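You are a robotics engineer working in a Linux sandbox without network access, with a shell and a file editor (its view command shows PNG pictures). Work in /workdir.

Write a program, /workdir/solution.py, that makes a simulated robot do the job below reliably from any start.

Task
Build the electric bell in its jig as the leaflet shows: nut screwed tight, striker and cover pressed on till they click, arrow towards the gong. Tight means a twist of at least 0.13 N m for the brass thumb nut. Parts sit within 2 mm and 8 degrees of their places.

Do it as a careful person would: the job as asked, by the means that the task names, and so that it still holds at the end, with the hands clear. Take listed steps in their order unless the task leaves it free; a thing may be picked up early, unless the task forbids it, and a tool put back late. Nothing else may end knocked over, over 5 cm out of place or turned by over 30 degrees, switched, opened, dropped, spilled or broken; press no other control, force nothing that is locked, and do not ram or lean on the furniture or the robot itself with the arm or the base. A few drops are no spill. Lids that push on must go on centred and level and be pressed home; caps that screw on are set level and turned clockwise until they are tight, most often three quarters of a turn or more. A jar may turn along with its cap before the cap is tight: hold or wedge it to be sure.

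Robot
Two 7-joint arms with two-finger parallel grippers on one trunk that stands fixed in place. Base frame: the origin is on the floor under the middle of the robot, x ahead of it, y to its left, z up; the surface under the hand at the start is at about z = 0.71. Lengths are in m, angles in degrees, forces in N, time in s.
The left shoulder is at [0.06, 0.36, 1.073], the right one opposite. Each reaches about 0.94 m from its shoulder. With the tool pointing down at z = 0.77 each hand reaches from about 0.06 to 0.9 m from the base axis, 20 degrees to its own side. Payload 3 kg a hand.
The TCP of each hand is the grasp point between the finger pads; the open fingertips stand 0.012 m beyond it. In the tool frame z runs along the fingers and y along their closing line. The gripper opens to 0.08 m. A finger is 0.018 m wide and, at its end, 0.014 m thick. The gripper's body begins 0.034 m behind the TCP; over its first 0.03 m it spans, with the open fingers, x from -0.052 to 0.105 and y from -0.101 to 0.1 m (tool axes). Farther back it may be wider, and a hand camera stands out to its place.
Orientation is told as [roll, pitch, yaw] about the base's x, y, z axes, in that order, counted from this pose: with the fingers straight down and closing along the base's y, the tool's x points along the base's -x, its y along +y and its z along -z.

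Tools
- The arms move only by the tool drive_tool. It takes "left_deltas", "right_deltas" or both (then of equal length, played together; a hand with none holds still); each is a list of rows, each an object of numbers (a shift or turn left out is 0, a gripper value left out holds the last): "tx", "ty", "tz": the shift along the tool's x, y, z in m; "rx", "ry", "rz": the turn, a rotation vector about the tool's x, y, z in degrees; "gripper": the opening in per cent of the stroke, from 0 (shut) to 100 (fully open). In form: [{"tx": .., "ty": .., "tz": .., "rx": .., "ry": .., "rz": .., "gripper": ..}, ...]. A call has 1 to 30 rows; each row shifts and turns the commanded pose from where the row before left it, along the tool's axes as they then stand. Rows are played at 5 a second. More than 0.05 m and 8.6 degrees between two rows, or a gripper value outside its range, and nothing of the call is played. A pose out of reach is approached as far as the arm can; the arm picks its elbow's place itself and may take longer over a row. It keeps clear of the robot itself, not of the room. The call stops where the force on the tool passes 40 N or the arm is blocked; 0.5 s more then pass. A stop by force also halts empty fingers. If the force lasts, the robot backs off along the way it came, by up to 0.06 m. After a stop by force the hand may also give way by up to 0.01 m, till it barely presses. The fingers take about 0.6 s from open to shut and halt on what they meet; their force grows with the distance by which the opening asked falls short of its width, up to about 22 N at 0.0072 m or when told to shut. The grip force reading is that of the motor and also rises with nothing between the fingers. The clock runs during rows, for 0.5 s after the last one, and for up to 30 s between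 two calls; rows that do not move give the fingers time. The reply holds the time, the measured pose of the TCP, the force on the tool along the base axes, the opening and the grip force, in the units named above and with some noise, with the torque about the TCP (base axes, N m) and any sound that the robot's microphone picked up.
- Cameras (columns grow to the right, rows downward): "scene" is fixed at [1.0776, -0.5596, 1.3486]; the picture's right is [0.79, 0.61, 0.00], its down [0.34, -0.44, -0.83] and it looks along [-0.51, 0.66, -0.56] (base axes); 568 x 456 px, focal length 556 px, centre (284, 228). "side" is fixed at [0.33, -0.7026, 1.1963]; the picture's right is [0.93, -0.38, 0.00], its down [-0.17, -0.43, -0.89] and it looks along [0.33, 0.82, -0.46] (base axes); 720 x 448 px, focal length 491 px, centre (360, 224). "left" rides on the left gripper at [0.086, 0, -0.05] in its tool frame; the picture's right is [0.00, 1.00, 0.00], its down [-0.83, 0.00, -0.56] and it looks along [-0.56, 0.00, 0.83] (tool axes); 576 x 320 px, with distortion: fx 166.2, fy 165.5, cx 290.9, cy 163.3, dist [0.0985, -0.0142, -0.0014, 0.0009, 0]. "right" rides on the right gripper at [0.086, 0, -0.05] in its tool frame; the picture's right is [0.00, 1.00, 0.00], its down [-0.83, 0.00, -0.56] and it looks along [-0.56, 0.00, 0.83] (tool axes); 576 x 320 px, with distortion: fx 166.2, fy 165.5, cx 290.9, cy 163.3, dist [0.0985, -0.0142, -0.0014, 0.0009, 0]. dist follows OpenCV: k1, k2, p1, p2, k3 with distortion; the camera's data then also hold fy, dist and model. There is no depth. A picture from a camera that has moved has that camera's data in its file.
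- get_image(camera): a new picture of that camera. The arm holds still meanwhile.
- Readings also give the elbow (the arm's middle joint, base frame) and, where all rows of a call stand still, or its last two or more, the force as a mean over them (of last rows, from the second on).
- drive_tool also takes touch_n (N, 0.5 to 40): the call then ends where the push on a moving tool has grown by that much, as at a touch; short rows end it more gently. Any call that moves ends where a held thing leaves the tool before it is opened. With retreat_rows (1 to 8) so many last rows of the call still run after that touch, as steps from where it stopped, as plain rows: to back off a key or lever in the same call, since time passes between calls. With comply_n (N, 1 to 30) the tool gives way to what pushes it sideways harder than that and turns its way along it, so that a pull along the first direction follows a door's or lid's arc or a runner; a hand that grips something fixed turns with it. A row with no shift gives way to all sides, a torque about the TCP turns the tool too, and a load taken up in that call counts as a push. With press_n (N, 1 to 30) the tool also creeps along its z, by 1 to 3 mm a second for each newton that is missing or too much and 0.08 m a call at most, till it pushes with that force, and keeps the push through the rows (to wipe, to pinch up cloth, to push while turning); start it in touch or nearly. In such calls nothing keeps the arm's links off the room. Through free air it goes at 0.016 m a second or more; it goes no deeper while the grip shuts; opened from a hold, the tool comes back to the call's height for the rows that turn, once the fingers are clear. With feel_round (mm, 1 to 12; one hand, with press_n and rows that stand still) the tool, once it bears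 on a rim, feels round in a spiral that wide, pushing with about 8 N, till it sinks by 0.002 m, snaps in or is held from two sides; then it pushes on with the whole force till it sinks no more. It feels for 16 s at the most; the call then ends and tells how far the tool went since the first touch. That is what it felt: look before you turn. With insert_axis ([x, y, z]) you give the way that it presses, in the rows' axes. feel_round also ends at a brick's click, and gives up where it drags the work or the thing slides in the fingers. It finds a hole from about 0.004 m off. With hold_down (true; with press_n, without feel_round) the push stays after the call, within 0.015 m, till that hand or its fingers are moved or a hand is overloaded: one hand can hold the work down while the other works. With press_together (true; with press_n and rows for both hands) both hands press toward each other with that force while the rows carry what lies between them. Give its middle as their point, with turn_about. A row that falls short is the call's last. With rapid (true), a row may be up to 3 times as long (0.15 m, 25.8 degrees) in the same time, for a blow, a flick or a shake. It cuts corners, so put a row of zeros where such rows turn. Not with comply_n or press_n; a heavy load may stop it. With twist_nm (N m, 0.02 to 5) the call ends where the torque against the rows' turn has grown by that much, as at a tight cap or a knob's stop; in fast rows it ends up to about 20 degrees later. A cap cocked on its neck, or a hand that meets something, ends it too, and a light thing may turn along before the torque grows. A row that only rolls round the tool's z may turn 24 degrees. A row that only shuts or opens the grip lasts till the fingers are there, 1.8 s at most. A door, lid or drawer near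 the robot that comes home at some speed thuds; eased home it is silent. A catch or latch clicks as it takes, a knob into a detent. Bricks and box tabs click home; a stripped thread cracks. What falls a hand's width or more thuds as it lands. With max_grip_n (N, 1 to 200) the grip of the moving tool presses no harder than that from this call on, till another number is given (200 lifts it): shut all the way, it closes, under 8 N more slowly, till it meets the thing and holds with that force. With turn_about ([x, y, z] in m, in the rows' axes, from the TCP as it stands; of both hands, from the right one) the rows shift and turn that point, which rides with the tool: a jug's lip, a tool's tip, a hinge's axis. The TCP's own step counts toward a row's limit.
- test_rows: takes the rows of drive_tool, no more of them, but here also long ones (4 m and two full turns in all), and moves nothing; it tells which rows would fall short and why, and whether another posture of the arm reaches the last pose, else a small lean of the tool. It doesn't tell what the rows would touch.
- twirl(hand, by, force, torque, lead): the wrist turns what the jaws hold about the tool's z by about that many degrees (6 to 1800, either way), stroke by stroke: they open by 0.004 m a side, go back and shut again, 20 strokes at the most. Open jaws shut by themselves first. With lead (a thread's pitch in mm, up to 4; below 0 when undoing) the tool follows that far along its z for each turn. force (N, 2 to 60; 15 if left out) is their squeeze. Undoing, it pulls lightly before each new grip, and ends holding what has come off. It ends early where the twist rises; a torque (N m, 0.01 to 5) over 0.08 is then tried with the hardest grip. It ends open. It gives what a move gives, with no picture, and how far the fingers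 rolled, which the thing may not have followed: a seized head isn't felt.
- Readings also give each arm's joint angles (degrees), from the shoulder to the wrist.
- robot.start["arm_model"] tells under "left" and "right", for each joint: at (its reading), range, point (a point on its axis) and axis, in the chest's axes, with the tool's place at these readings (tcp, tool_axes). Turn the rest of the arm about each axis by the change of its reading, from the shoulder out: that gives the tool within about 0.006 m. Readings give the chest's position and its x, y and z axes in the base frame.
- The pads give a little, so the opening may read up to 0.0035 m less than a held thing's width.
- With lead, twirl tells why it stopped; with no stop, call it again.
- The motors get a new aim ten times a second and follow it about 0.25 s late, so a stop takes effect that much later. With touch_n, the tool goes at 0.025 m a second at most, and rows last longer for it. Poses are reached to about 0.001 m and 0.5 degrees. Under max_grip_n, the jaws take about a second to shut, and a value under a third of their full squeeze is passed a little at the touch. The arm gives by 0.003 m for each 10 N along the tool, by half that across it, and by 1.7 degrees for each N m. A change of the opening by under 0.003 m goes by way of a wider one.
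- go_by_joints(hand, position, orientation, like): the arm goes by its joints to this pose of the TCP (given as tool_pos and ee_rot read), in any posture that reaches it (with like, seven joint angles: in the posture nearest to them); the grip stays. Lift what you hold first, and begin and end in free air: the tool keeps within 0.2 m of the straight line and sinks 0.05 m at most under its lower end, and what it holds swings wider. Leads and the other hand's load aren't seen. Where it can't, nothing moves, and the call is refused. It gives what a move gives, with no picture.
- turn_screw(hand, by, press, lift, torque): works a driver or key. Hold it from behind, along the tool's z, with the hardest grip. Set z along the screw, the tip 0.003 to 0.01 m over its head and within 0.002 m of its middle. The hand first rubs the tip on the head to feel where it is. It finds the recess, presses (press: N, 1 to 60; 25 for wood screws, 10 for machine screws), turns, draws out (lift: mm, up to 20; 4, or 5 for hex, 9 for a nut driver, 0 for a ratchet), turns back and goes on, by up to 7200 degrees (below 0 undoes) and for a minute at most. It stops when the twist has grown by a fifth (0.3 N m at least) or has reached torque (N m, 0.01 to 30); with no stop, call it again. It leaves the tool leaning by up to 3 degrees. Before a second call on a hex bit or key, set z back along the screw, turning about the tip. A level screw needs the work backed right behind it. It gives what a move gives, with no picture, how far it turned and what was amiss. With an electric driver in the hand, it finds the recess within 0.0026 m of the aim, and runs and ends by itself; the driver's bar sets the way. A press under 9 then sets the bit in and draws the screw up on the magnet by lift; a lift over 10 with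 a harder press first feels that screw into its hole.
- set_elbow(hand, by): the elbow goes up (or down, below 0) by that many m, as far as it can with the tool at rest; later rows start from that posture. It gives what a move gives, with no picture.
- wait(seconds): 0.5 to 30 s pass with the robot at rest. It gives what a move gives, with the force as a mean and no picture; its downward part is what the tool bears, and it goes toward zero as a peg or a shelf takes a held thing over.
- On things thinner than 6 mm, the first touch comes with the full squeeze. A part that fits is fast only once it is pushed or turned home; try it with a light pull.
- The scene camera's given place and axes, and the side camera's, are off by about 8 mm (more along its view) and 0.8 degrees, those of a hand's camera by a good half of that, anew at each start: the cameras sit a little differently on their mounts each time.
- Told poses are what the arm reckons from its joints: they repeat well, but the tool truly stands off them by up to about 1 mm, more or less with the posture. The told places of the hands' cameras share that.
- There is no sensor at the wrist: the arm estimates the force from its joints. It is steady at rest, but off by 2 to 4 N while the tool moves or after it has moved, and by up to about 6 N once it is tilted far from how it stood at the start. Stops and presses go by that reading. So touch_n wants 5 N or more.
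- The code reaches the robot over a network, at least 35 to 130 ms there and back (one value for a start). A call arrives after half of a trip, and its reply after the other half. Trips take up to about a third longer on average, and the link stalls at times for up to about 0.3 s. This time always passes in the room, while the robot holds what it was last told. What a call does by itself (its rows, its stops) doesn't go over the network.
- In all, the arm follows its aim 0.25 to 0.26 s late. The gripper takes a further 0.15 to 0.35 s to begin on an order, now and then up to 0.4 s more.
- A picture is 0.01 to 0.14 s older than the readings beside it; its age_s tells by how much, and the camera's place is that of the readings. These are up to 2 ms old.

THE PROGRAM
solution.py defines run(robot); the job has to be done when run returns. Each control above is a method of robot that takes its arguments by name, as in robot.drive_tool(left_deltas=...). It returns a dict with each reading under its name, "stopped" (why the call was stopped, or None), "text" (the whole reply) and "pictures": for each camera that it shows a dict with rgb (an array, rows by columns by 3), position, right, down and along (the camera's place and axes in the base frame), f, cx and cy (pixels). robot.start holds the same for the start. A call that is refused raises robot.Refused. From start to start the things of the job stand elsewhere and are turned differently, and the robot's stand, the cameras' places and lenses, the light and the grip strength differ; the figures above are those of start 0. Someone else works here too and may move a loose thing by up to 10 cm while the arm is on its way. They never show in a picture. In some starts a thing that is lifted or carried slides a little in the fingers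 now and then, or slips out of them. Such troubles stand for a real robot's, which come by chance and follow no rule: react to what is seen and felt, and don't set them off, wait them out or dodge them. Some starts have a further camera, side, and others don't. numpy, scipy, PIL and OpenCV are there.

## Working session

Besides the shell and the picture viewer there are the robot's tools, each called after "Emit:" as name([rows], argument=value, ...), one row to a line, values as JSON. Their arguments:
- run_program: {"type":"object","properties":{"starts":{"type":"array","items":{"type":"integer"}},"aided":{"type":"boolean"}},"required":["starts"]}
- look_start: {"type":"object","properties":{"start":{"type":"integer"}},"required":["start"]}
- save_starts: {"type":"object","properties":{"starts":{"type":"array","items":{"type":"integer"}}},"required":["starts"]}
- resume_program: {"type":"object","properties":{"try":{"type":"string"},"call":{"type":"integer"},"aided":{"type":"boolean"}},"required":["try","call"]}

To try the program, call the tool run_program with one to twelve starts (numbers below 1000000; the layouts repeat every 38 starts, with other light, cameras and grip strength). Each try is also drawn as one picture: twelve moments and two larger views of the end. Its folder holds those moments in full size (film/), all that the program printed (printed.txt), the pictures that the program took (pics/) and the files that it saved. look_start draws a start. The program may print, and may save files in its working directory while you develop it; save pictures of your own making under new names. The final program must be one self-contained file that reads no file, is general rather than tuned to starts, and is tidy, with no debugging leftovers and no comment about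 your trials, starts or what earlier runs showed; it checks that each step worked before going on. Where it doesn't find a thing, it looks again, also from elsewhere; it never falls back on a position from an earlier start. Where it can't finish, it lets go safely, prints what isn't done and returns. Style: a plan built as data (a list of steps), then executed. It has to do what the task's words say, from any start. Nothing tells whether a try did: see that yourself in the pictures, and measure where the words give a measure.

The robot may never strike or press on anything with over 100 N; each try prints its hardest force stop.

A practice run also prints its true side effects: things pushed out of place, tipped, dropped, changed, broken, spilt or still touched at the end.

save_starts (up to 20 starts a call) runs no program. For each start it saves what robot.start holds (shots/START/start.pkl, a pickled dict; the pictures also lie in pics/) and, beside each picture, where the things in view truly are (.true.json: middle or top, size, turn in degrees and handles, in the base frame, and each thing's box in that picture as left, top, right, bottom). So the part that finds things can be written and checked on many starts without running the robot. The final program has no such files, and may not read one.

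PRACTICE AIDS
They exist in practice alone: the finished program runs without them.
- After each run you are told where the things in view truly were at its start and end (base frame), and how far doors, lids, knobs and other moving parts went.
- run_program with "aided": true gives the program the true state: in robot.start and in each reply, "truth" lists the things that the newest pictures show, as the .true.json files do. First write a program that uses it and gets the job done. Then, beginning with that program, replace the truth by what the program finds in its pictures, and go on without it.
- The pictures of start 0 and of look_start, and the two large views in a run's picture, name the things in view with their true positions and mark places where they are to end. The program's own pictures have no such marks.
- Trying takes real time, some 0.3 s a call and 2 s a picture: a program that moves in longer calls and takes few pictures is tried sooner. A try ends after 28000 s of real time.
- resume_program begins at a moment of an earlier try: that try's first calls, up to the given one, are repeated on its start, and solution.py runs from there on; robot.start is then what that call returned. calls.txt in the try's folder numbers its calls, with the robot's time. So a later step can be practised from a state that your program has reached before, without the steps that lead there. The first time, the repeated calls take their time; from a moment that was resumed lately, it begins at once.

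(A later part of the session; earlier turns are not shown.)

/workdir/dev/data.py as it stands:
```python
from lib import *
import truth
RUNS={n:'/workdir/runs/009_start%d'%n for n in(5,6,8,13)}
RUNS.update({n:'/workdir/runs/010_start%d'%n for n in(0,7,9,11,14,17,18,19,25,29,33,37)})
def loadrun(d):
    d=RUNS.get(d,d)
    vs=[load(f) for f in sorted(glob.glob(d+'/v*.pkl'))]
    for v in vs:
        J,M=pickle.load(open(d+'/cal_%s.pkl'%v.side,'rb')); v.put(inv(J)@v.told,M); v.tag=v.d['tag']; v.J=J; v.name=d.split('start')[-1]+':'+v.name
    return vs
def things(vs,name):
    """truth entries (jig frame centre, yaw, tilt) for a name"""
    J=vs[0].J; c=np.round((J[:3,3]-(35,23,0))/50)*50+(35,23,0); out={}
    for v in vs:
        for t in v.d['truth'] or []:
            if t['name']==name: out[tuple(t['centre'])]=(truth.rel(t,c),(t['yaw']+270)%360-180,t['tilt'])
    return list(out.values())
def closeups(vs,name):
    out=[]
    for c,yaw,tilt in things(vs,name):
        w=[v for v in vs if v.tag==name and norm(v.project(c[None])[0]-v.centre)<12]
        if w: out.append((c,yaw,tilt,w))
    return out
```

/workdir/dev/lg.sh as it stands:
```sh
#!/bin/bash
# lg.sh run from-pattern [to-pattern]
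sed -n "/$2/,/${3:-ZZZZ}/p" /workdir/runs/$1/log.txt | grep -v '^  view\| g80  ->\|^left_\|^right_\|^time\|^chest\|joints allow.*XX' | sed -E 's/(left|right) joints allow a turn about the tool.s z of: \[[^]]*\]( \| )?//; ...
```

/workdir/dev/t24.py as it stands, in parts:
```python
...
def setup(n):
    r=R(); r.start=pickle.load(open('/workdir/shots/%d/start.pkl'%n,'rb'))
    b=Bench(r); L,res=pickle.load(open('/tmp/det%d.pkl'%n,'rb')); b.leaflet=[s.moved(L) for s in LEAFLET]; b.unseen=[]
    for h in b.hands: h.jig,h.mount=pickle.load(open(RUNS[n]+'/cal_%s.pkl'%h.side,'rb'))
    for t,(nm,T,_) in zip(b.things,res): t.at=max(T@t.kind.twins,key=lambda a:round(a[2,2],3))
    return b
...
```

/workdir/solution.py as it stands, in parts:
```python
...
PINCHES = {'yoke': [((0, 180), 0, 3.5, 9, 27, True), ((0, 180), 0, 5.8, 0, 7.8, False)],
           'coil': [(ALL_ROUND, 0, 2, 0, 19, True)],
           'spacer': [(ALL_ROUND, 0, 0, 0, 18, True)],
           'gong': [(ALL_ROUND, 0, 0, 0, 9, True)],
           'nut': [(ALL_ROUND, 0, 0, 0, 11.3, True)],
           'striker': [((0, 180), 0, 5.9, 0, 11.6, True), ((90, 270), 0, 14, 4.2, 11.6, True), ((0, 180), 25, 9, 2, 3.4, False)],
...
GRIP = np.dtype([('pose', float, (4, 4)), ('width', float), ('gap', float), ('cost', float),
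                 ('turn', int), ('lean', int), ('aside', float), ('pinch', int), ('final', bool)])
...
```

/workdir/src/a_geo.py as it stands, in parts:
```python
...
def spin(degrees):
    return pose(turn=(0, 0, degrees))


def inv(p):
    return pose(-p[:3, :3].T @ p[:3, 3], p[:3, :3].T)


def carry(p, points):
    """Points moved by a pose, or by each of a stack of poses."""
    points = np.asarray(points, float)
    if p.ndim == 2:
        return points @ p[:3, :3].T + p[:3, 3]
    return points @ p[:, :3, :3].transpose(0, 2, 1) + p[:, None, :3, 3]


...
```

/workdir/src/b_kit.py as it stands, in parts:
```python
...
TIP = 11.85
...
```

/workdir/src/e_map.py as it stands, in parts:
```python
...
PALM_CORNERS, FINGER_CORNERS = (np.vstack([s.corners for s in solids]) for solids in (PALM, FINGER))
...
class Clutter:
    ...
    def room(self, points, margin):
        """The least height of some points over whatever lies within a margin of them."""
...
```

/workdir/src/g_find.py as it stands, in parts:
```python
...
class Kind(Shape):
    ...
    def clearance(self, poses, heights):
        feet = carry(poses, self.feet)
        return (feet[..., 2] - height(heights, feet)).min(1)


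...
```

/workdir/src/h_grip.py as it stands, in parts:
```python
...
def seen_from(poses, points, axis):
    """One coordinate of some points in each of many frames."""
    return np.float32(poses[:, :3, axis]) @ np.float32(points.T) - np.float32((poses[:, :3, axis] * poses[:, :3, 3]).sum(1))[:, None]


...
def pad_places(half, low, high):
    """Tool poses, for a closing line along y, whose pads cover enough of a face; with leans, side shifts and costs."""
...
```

View /workdir/pics/m.png

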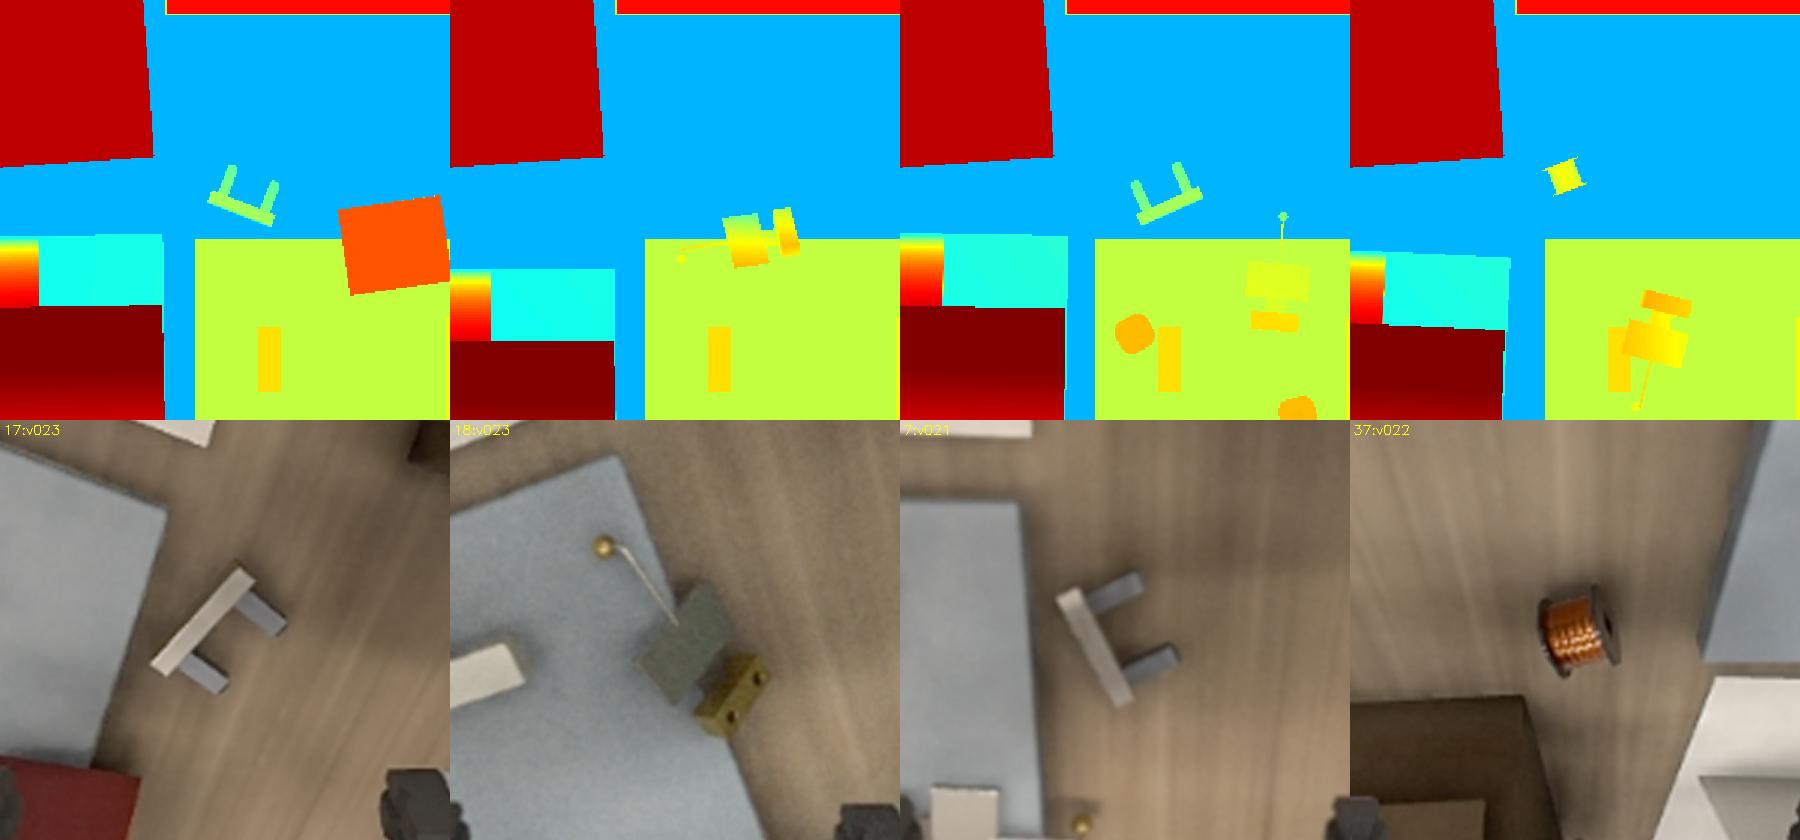

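```bash
cd /workdir/dev; cat > t33.py <<'E'
from t24 import *
b=setup(18); t=[t for t in b.things if t.kind.name=='striker'][0]; kind=t.kind; at=t.at
for o in b.things:
    if o.kind.name not in('striker','cover','tape'): o.at=None
clutter=b.clutter(t); print(at, kind.clearance(at[None],clutter.heights))
for number, (frame, turns, half, low, high, final) in enumerate(PINCHES[kind.name]):
        poses, leans, asides, costs = pad_places(half, low, high)
        band = carry(inv(frame), kind.outside)
        band = band[(band[:, 2] > low - 0.1) & (band[:, 2] < high + 0.1)]
        for turn in turns:
            across = carry(spin(-turn), band)
            width = 2 * across[np.abs(across[:, 0]) < 9, 1].max()
            grips = np.zeros(len(poses), GRIP); n=[len(grips)]
            grips['pose'], grips['lean'], grips['aside'] = frame @ spin(turn) @ poses, leans, asides
            rise = at[2, :3] @ grips['pose'][:, :3, :3]
            grips = grips[(rise[:, 2] < -0.45) & (np.abs(rise[:, 1]) < 0.7)]; n.append(len(grips))
            side, out, ahead = (seen_from(grips['pose'], kind.feet, k) for k in range(3))
            grips = grips[~((abs(side) < 10.5) & (ahead < TIP + 1) & (abs(out) > width / 2 + 1.5) | (ahead < -30)).any(1)]; n.append(len(grips))
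            print(number,turn,width,n,np.unique(grips['lean']))
            for i in np.flatnonzero(grips['aside']==0)[:4]:
                P=carry(at@grips['pose'][i],PALM_CORNERS); r=clutter.room(P[:,None],7); print('    ',grips['lean'][i],grips['pose'][i][:3,3],r.min(),P[r.argmin()])
E
python3 t33.py
```

```text
[[  -0.98    0.19    0.03 -156.7 ]
 [  -0.14   -0.78    0.61  101.25]
 [   0.14    0.6     0.79   -0.49]
 [   0.      0.      0.      1.  ]] [0.87]
0 0 31.800000000000004 [8531, 2731, 1498] [-45 -40 -35 -30 -25 -20 -15 -10  -5   0   5  10  15  20  25  30  35  40]
     -45 [0.  0.  5.8] -97.96521445753852 [-40.78 115.2  -48.43]
     -45 [-0.71  0.    6.51] -97.132435346219 [-40.07 115.73 -47.98]
     -45 [-1.41  0.    7.21] -96.73715623489946 [-39.35 116.27 -47.52]
     -45 [-2.12  0.    7.92] -95.84187712357993 [-38.64 116.8  -47.06]
0 180 31.800000000000004 [8531, 2731, 1498] [-40 -35 -30 -25 -20 -15 -10  -5   0   5  10  15  20  25  30  35  40  45]
     -40 [ 9.64 -0.   17.29] -111.19870300727717 [-274.64  209.13   15.8 ]
     -35 [ 5.74 -0.   13.99] -77.6198476928869 [-288.53  231.53   49.38]
     -35 [ 6.31 -0.   14.81] -76.89312070576032 [-289.07  231.95   50.11]
     -35 [ 6.88 -0.   15.63] -76.16639371863374 [-289.61  232.38   50.83]
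1 90 11.800000000000002 [14904, 5387, 606] [-25 -20 -15 -10  -5   0   5  10  15  20  25  30  35  40  45  50  55  60  65  70  75  80  85  90  95 100]
     -25 [-0.   -5.49 19.68] -43.415697929517634 [-76.96 277.02  36.58]
     -20 [-0.   -4.1  19.18] -31.635455601436362 [-163.85  229.19  -46.64]
     -20 [-0.   -4.45 20.12] -31.099365000652604 [-163.89  230.03  -46.1 ]
     -15 [-0.   -2.85 18.53] -21.446017496559087 [-162.84  232.5   -36.45]
1 270 11.800000000000004 [14904, 5387, 606] [-100  -95  -90  -85  -80  -75  -70  -65  -60  -55  -50  -45  -40  -35  -30  -25  -20  -15  -10   -5    0    5   10   15   20   25]
     -35 [ 0.    7.46 18.55] -11.790603148485928 [-57.81 106.57  39.83]
     -30 [ 0.    6.   18.29] -10.158999892320594 [-58.38 110.6   39.81]
     -30 [ 0.    6.5  19.16] -9.176830813954055 [-58.26 110.74  40.79]
     -25 [ 0.    4.65 17.87] -8.801263805966983 [-58.98 114.52  39.45]
2 0 42.0 [6417, 1989, 1447] [-45 -40 -35 -30 -25 -20 -15 -10  -5   0   5  10  15  20  25  30  35  40  45  50  55]
     -45 [25.71  0.    1.99] -69.63722167135981 [-139.25  243.98   10.36]
     -45 [25.   0.   2.7] -69.17944256004029 [-138.53  244.51   10.82]
     -45 [24.29  0.    3.41] -68.72166344872075 [-137.82  245.04   11.28]
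     -45 [23.59  0.    4.11] -68.26388433740122 [-137.11  245.57   11.74]
2 180 42.0 [6417, 1989, 1447] [-55 -50 -45 -40 -35 -30 -25 -20 -15 -10  -5   0   5  10  15  20  25  30  35  40  45]
     -55 [32.37 -0.    7.86] -134.39909659580954 [-309.65  182.48   -7.4 ]
     -55 [33.19 -0.    8.44] -133.8313546255922 [-310.44  182.72   -6.83]
     -50 [29.6  -0.    6.56] -129.12116770624368 [-303.55  188.08   -2.12]
     -50 [30.36 -0.    7.2 ] -128.5063475880794 [-304.29  188.37   -1.51]
```

```bash
cd /workdir/dev; cat t26.py t27.py; cat x6.py | head -80; W=420 ./lg.sh 013_start1 'twirl' | head -30
```

```text
from lib import *
src=open('x5.py').read(); exec(src.split('def one')[0])
BS=Shape(BASE,1.2); FR=Shape(LANDMARKS.solids[:4],1.5)
ims=[]
for run in ('011_start1','011_start2','011_start29'):
    built=[]; k=0
    for f in sorted(glob.glob('/workdir/runs/%s/h*.pkl'%run)):
        n,H,P,D,name=pickle.load(open(f,'rb')); v=load('/workdir/runs/%s/v%03d.pkl'%(run,n)); kind=KINDS[name]
        st=[s for s in PLAN if s.part==name][k if name=='coil' else 0]; k+=name=='coil'
        mine=[s.moved(P) for s in kind.solids]
        F,qf=refine(FR,np.eye(4),[v],(3,2,1.5,1.5),(1,1,1,.2,.2,.3),mine+built+BASE)
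        B,qb=refine(BS,F,[v],(3,2,1.5,1.5),(1.2,1.2,.3,.2,.2,.8),mine+built+FITTINGS[:4])
        print(run[4:],name.ljust(8),'both',carry(D,st.seat)-st.seat,'frame',carry(F,st.seat)-st.seat,round(qf,2),'base',carry(B,st.seat)-st.seat,rotvec(B),round(qb,2),'part',carry(P,kind.middle)-carry(H,kind.middle))
        if run=='011_start1': ims.append(overlay(v,[(kind,P),(BS,B)],sc=2.4,size=(260,200),c=(290,200),r=9))
        built+=[s.moved(pose(st.seat)) for s in kind.solids]
sheet(ims,3)
from lib import *
src=open('x5.py').read(); exec(src.split('def one')[0])
FR=Shape(LANDMARKS.solids[:4],1.5)
for run in ('011_start1','011_start2','011_start29'):
    built=[]; k=0; prev=None
    for f in sorted(glob.glob('/workdir/runs/%s/c0*.pkl'%run)):
        ns,at,name=pickle.load(open(f,'rb')); vs=[load('/workdir/runs/%s/v%03d.pkl'%(run,n)) for n in ns]; kind=KINDS[name]
        st=[s for s in PLAN if s.part==name][k if name=='coil' else 0]; k+=name=='coil'
        S=pose(st.seat); out=run[4:]+' '+name.ljust(8)
        for tag,views in (('here',vs),('absent',prev)):
            if views is None: continue
            cl=[Clues(v,built) for v in views]
            ups=np.arange(-1,14,1.0); P=np.array([shifted(S,(0,0,u)) for u in ups]); t,s=kind.rate(P,cl)
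            A,share=refine(kind,P[t.argmax()],views,(2,1.5,1.5),(1,1,1,2,2,4),PILLAR+built)
            t2,s2=kind.rate(np.array([A,A@pose(kind.middle,(180,0,0))@pose(-kind.middle),A@spin(90),A@spin(180)]),cl)
            out+=' | %s up%2d %s %s sh%.2f q%s'%(tag,ups[t.argmax()],(A-S)[:3,3].round(1),rotvec(A).round(0) if tag=='here' else '',share,(t2/s2).round(1) if tag=='here' else round(t2[0]/s2[0],2))
        print(out); prev=vs
        built+=[s.moved(S) for s in kind.solids]
def run(robot):
    def say(k, r):
        log('t%.0f' % r['time'], k, np.array(r['right_tool_pos']) * 1000, r['right_ee_rot'], 'F', r['right_wrist_force'], 'T', r['right_ft_torque'], 'w%.1f' % (1000 * r['right_gripper_width']), r['right_grip_force'], r['stopped'], extra(r)[-120:])
    say('start', robot.start)
    r = robot.drive_tool(right_deltas=[dict(tz=0.002)])
    for t in (0.13, 0.14, 0.15, 0.16, 0.17, 0.18, 0.2):
        say(t, robot.twirl(hand='right', by=90, force=60, torque=t))
    robot.get_image(camera='right')
```

```bash
cd /workdir; cut -c1-330 runs/013_start1/log.txt; echo; cut -c1-400 runs/012_start29/log.txt | head -20; echo; W=380 dev/lg.sh 011_start1 'STEP nut' 'STEP striker' | grep -v '^$' | head -40;  W=300 dev/lg.sh 011_start1 'STEP striker' 'STEP cover' | tail -24
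```

```text
t541 start [484.4 -62.9 767.3] [-2.7, -0.4, -0.7] F [-1.4, -1.8, -2.3] T [0.2, -0.24, 0.06] w30.9 0.1 None fingers rolled: 720.0 | strokes: 6
t554 0.13 [484.7 -62.7 765.8] [-1.6, -0.4, -4.8] F [-1.4, 0.1, -1.2] T [-0.11, -0.46, 0.16] w30.9 0.0 the twist at the wrist rose to the torque asked for fingers rolled: 2.0 | strokes: 2 | stopped: the twist at the wrist rose to the torque asked for
t567 0.14 [485.  -62.6 765.8] [-0.9, -0.4, -8.1] F [-1.9, -0.8, -2.1] T [0.03, -0.22, -0.03] w29.7 0.0 the twist at the wrist rose to the torque asked for fingers rolled: 2.0 | strokes: 2 | stopped: the twist at the wrist rose to the torque asked for
t579 0.15 [485.4 -62.7 765.9] [-0.5, -0.5, -11.1] F [-1.8, 0.2, -1.6] T [-0.16, -0.39, -0.02] w29.7 0.1 the twist at the wrist rose to the torque asked for fingers rolled: 2.0 | strokes: 2 | stopped: the twist at the wrist rose to the torque asked for
t592 0.16 [486.2 -63.  766.1] [-0.2, -0.6, -14.9] F [-2.1, 1.3, -1.2] T [-0.21, -0.34, 0.07] w29.7 0.1 the twist at the wrist rose to the torque asked for fingers rolled: 2.0 | strokes: 2 | stopped: the twist at the wrist rose to the torque asked for
t605 0.17 [486.  -63.2 766.2] [-0.2, -0.5, -18.0] F [-2.1, 0.2, -2.9] T [-0.03, -0.43, 0.08] w29.7 0.1 the twist at the wrist rose to the torque asked for fingers rolled: 2.0 | strokes: 2 | stopped: the twist at the wrist rose to the torque asked for
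t617 0.18 [485.6 -62.9 765.8] [-0.1, -0.5, -20.3] F [-1.4, -0.9, -1.2] T [0.11, -0.26, -0.1] w29.7 0.2 the twist at the wrist rose to the torque asked for fingers rolled: 2.0 | strokes: 2 | stopped: the twist at the wrist rose to the torque asked for
t630 0.2 [486.3 -63.6 766.1] [-0.1, -0.6, -24.1] F [-1.6, 0.3, -1.8] T [-0.1, -0.24, 0.0] w30.0 0.1 the twist at the wrist rose to the torque asked for fingers rolled: 2.0 | strokes: 2 | stopped: the twist at the wrist rose to the torque asked for

dict_keys(['stopped', 'text', 'time', 'left_tool_pos', 'left_ee_rot', 'left_wrist_force', 'left_mean force', 'left_ft_torque', 'left_gripper_width', 'left_grip_force', 'left_joint angles', 'left_elbow', 'right_tool_pos', 'right_ee_rot', 'right_wrist_force', 'right_mean force', 'right_ft_torque', 'right_gripper_width', 'right_grip_force', 'right_joint angles', 'right_elbow', 'chest position', 'ches
t476 {'tz': 0.003} 1 {} [ 535.  -113.5  766.4] [1.9, 0.2, -1.0] F [0.2, -0.1, -1.5] T [-0.01, 0.02, 0.09] w31.0 0.1 None 
t477 {'rz': -20} 6 {} [ 535.1 -113.3  766.6] [-1.1, -1.8, 119.1] F [1.1, 1.2, -1.6] T [-0.08, 0.12, 0.01] w31.0 0.0 None 
t479 {'gripper': 0} 1 {} [ 535.2 -113.3  766.6] [-1.1, -1.8, 118.9] F [1.0, -0.8, -1.7] T [0.11, 0.08, 0.13] w18.6 38.5 None 
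t480 {'rz': 5, 'tz': 1.388888888888889e-05} 2 {} [ 534.9 -113.3  766.5] [-0.5, -2.0, 109.1] F [-1.4, 1.9, -1.4] T [-0.14, 0.08, 0.28] w18.6 38.0 None 
t480 {'rz': 5, 'tz': 1.388888888888889e-05} 2 {} [ 535.  -113.7  766.5] [-0.3, -2.0, 99.2] F [0.7, 2.1, -2.6] T [-0.29, 0.38, 0.26] w18.8 38.0 None 
t481 {'rz': 5, 'tz': 1.388888888888889e-05} 2 {} [ 535.  -113.7  766.5] [0.4, -2.1, 88.8] F [-0.6, 1.3, -1.8] T [-0.04, 0.01, 0.1] w19.1 38.1 None 
t482 {'rz': 5, 'tz': 1.388888888888889e-05} 2 {} [ 534.8 -113.8  766.5] [0.5, -1.9, 78.8] F [-1.7, 0.7, -0.7] T [-0.12, 0.05, 0.16] w18.6 37.8 None 
t483 {'rz': 5, 'tz': 1.388888888888889e-05} 2 {} [ 534.9 -113.4  766.4] [0.6, -2.0, 69.3] F [1.2, -1.1, -1.5] T [0.04, 0.19, 0.31] w18.8 38.5 None 
t484 {'rz': 5, 'tz': 1.388888888888889e-05} 2 {} [ 534.8 -113.4  766.4] [0.9, -1.9, 59.0] F [-0.2, 0.1, -1.9] T [-0.03, 0.01, 0.26] w19.1 37.8 None 
t485 {'rz': 5, 'tz': 1.388888888888889e-05} 2 {} [ 535.3 -113.8  766.4] [1.1, -1.7, 49.0] F [-0.5, 1.5, -2.2] T [-0.06, 0.05, 0.19] w18.8 37.9 None 
t486 {'rz': 5, 'tz': 1.388888888888889e-05} 2 {} [ 534.9 -113.6  766.5] [1.4, -1.5, 39.2] F [-0.4, 0.4, -2.1] T [0.08, -0.02, 0.31] w18.8 38.4 None 
t487 {'rz': 5, 'tz': 1.388888888888889e-05} 2 {} [ 534.9 -113.5  766.3] [1.6, -1.1, 28.9] F [-0.4, 0.0, -2.2] T [-0.09, -0.05, 0.21] w19.1 37.8 None 
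t488 {'rz': 5, 'tz': 1.388888888888889e-05} 2 {} [ 534.8 -113.5  766.3] [1.6, -0.4, 18.9] F [0.2, 0.7, -2.4] T [-0.02, 0.01, 0.22] w18.8 38.1 None 
t489 {'rz': 5, 'tz': 1.388888888888889e-05} 2 {} [ 535.1 -113.4  766.3] [1.7, -0.4, 9.2] F [1.9, 0.5, -2.1] T [-0.21, 0.14, 0.44] w18.8 37.8 None 
t490 {'rz': 5, 'tz': 1.388888888888889e-05} 2 {} [ 535.1 -113.5  766.3] [1.8, 0.1, -1.1] F [-0.6, 0.4, -0.7] T [-0.05, 0.07, 0.2] w19.1 37.8 None 
t491 {'gripper': 36} 1 {} [ 535.1 -113.5  766.3] [1.8, 0.1, -1.1] F [-0.3, -0.3, -1.1] T [0.02, 0.08, 0.13] w29.0 0.1 None 
t493 {'rz': -20} 6 {} [ 535.  -113.1  766.4] [-0.7, -1.7, 119.6] F [0.9, 0.5, -1.1] T [0.11, 0.11, 0.06] w29.0 0.0 None 
t494 {'gripper': 0} 1 {} [ 535.3 -113.5  766.3] [-0.7, -1.7, 118.8] F [2.0, -0.3, -1.2] T [0.02, 0.26, 0.12] w19.1 37.8 None 
t496 {'rz': 5, 'tz': 1.388888888888889e-05} 2 {} [ 535.1 -113.7  766.3] [-0.5, -1.8, 109.1] F [-0.7, 0.2, -2.2] T [-0.16, 0.07, 0.15] w18.8 38.0 None 

STEP nut [-41.13 -85.11 7.41] 0.007367864255764559
 grip right 1.8969050578595552 45 0 0.0 14.0 [-0. -0. 13.65] at [-40.95 -84.21 7.07] 0.0013108517601538461 1.6031150870209676
 #201 t360 r drive n3 g- -> [-40.85 -84.89 58.6 ] F[-3. -1. 1.] w80.1 gf0 
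 last look [-40.91 -84.35 7.16] 0.4198385202302945
 #204 t363 r drive n2 g34 -> [-41.03 -84.78 38.6 ] F[-2. -1. 0.] w33.9 gf0 
 #205 t366 r drive n9 g- {'touch_n': 7} -> [-41.21 -84.66 13.5 ] F[-1. -1. -0.] w33.9 gf0 
 #206 t367 r drive n1 g- -> [-41.01 -84.86 13.4 ] F[-1. -1. -1.] w33.9 gf0 
 #207 t367 r drive n1 g- -> [-40.31 -84.06 14.5 ] F[-3. -2. -2.] w33.9 gf0 
 #208 t368 r drive n1 g- -> [-40.91 -84.66 14.1 ] F[-2. -1. -1.] w33.9 gf0 
 #209 t370 r drive n1 g0 -> [-40.91 -84.66 14.1 ] F[-1. 1. -2.] w18.9 gf30 
 #210 t371 r drive n4 g- -> [-40.94 -84.18 43.9 ] F[-0. -1. -2.] w18.9 gf29 
 #211 t375 r drive n16 g- -> [35.98 -0.63 72.52] F[-2. -1. -2.] w18.9 gf29 
 #212 t376 r drive n3 g- -> [35.39 -0.02 54.92] F[-2. -0. -1.] w18.9 gf29 
 hover jig [0.21 0.18 0.37] [0.01 0.18 0.08] 0.7391384740795999 part [-0.21 0.9 0.12] [-0.32 0.31 0.01] 0.43590152935004167
 #215 t379 r drive n1 g- -> [36.39 -0.92 52.72] F[-1. -1. -1.] w18.9 gf29 
 #216 t380 r drive n1 g- -> [36.39 -0.92 53.62] F[-1. -1. -1.] w18.9 gf30 
 #217 t380 r drive n1 g- -> [36.39 -0.92 53.52] F[-2. -1. -0.] w18.9 gf29 
 #218 t381 r drive n1 g- -> [35.49 -0.11 53.62] F[-2. -1. -1.] w18.9 gf29 
 #219 t384 r drive n12 g- {'touch_n': 8} -> [35.7 -0.61 47.42] F[-1. -1. -1.] w18.9 gf29 stopped in row 9 (right hand): TOUCH
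 inserted, left 5.865618945472704 stopped in row 9 (right hand): TOUCH
 #222 t436 r twirl n0 g- {'by': 720, 'force': 20, 'torque': 0.2, 'lead': 1} -> [36.7 -0.01 45.02] F[-1. 0. -1.] w30.9 gf0 fingers rolled: 720.0 | strokes: 6
fingers rolled: 720.0
strokes: 6
 #225 t489 r twirl n0 g- {'by': 720, 'force': 20, 'torque': 0.2, 'lead': 1} -> [36.2 -0.51 43.12] F[-1. -2. -0.] w30.9 gf0 fingers rolled: 720.0 | strokes: 6
fingers rolled: 720.0
strokes: 6
 #228 t541 r twirl n0 g- {'by': 720, 'force': 20, 'torque': 0.2, 'lead': 1} -> [36.1 -0.41 42.22] F[-1. -2. -2.] w30.9 gf0 fingers rolled: 720.0 | strokes: 6
fingers rolled: 720.0
strokes: 6
 #231 t602 r twirl n0 g- {'by': 720, 'force': 20, 'torque': 0.2, 'lead': 1} -> [36.1 -0.61 43.52] F[-2. -1. -1.] w30.6 gf0 fingers rolled: 720.0 | strokes: 6
fingers rolled: 720.0
strokes: 6
 #234 t605 r drive n1 g27 -> [36.1 -0.61 43.52] F[-2. -0. -1.] w27.6 gf0 
 #235 t606 r drive n5 g- -> [34.47 -0.13 78.92] F[-1. 0. -3.] w27.6 gf0 
 check [36.36 -0.68 28.28] [-1.91 -0.4 0.41] 0.4964195867318072
STEP striker [ 58.83 165.7 -8.2 ] 8.393453594752028
 #260 t651 r drive n1 g- -> [-56.12 -0.17 61.84] F[-1. -2. -1.] w31.8 gf29 
 #261 t652 r drive n1 g- -> [-55.01 0.73 60.24] F[-2. -1. -1.] w31.8 gf28 
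 #262 t653 r drive n1 g- -> [-56.01 -0.17 61.14] F[-2. -2. -2.] w31.8 gf29 
 #263 t654 r drive n1 g- -> [-56.01 -0.17 60.94] F[-2. -2. -2.] w31.8 gf29 
 #264 t656 r drive n9 g- {'touch_n': 8} -> [-56.11 0.54 53.14] F[-4. -2. 4.] w31.8 gf29 heard: snap
 inserted, left 0.7015561060297841 None
 #265 t658 r drive n1 g39 -> [-56.01 0.44 53.14] F[-2. 0. -1.] w38.7 gf0 
 #266 t659 r drive n5 g- -> [-56.14 0.11 85.94] F[-2. -1. -3.] w38.7 gf0 
 #267 t661 r drive n1 g0 -> [-56.14 0.21 86.04] F[-2. -1. -3.] w0.0 gf23 
 #268 t662 r drive n2 g- -> [-56.12 -0.28 71.64] F[-2. 0. -2.] w0.0 gf23 
 #269 t664 r drive n13 g- {'touch_n': 6} -> [-56.42 -0.47 62.64] F[-2. -0. 0.] w0.0 gf23 stopped in row 11 (right hand): TOUCH
 #270 t666 r drive n6 g- {'press_n': 10} -> [-56.42 -0.47 62.54] F[-5. -4. 9.] w0.0 gf22 
 press 10 1.090416247308596
 #271 t668 r drive n6 g- {'press_n': 15} -> [-56.52 -0.47 62.54] F[-6. -6. 16.] w0.0 gf22 
 press 15 1.0903299601601901
 #272 t670 r drive n6 g- {'press_n': 20} -> [-56.62 -0.37 62.44] F[-9. -7. 22.] w0.0 gf23 
 press 20 0.9903119523994945
 #273 t672 r drive n6 g- {'press_n': 25} -> [-56.72 -0.27 62.44] F[-9. -8. 25.] w0.0 gf22 
 press 25 0.9902938841423037
 #274 t674 r drive n6 g- {'press_n': 30} -> [-56.72 -0.27 62.44] F[-9. -8. 31.] w0.0 gf23 
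 press 30 0.9902938841423037
 #275 t675 r drive n5 g- -> [-56.24 -0.29 88.44] F[-2. -1. -3.] w0.0 gf23 
 check [-56.25 0.12 38.65] [-0.18 0.61 0.32] 0.6850450320896843
STEP cover [-137.45 140.4 17. ] 13.149897706551782
```

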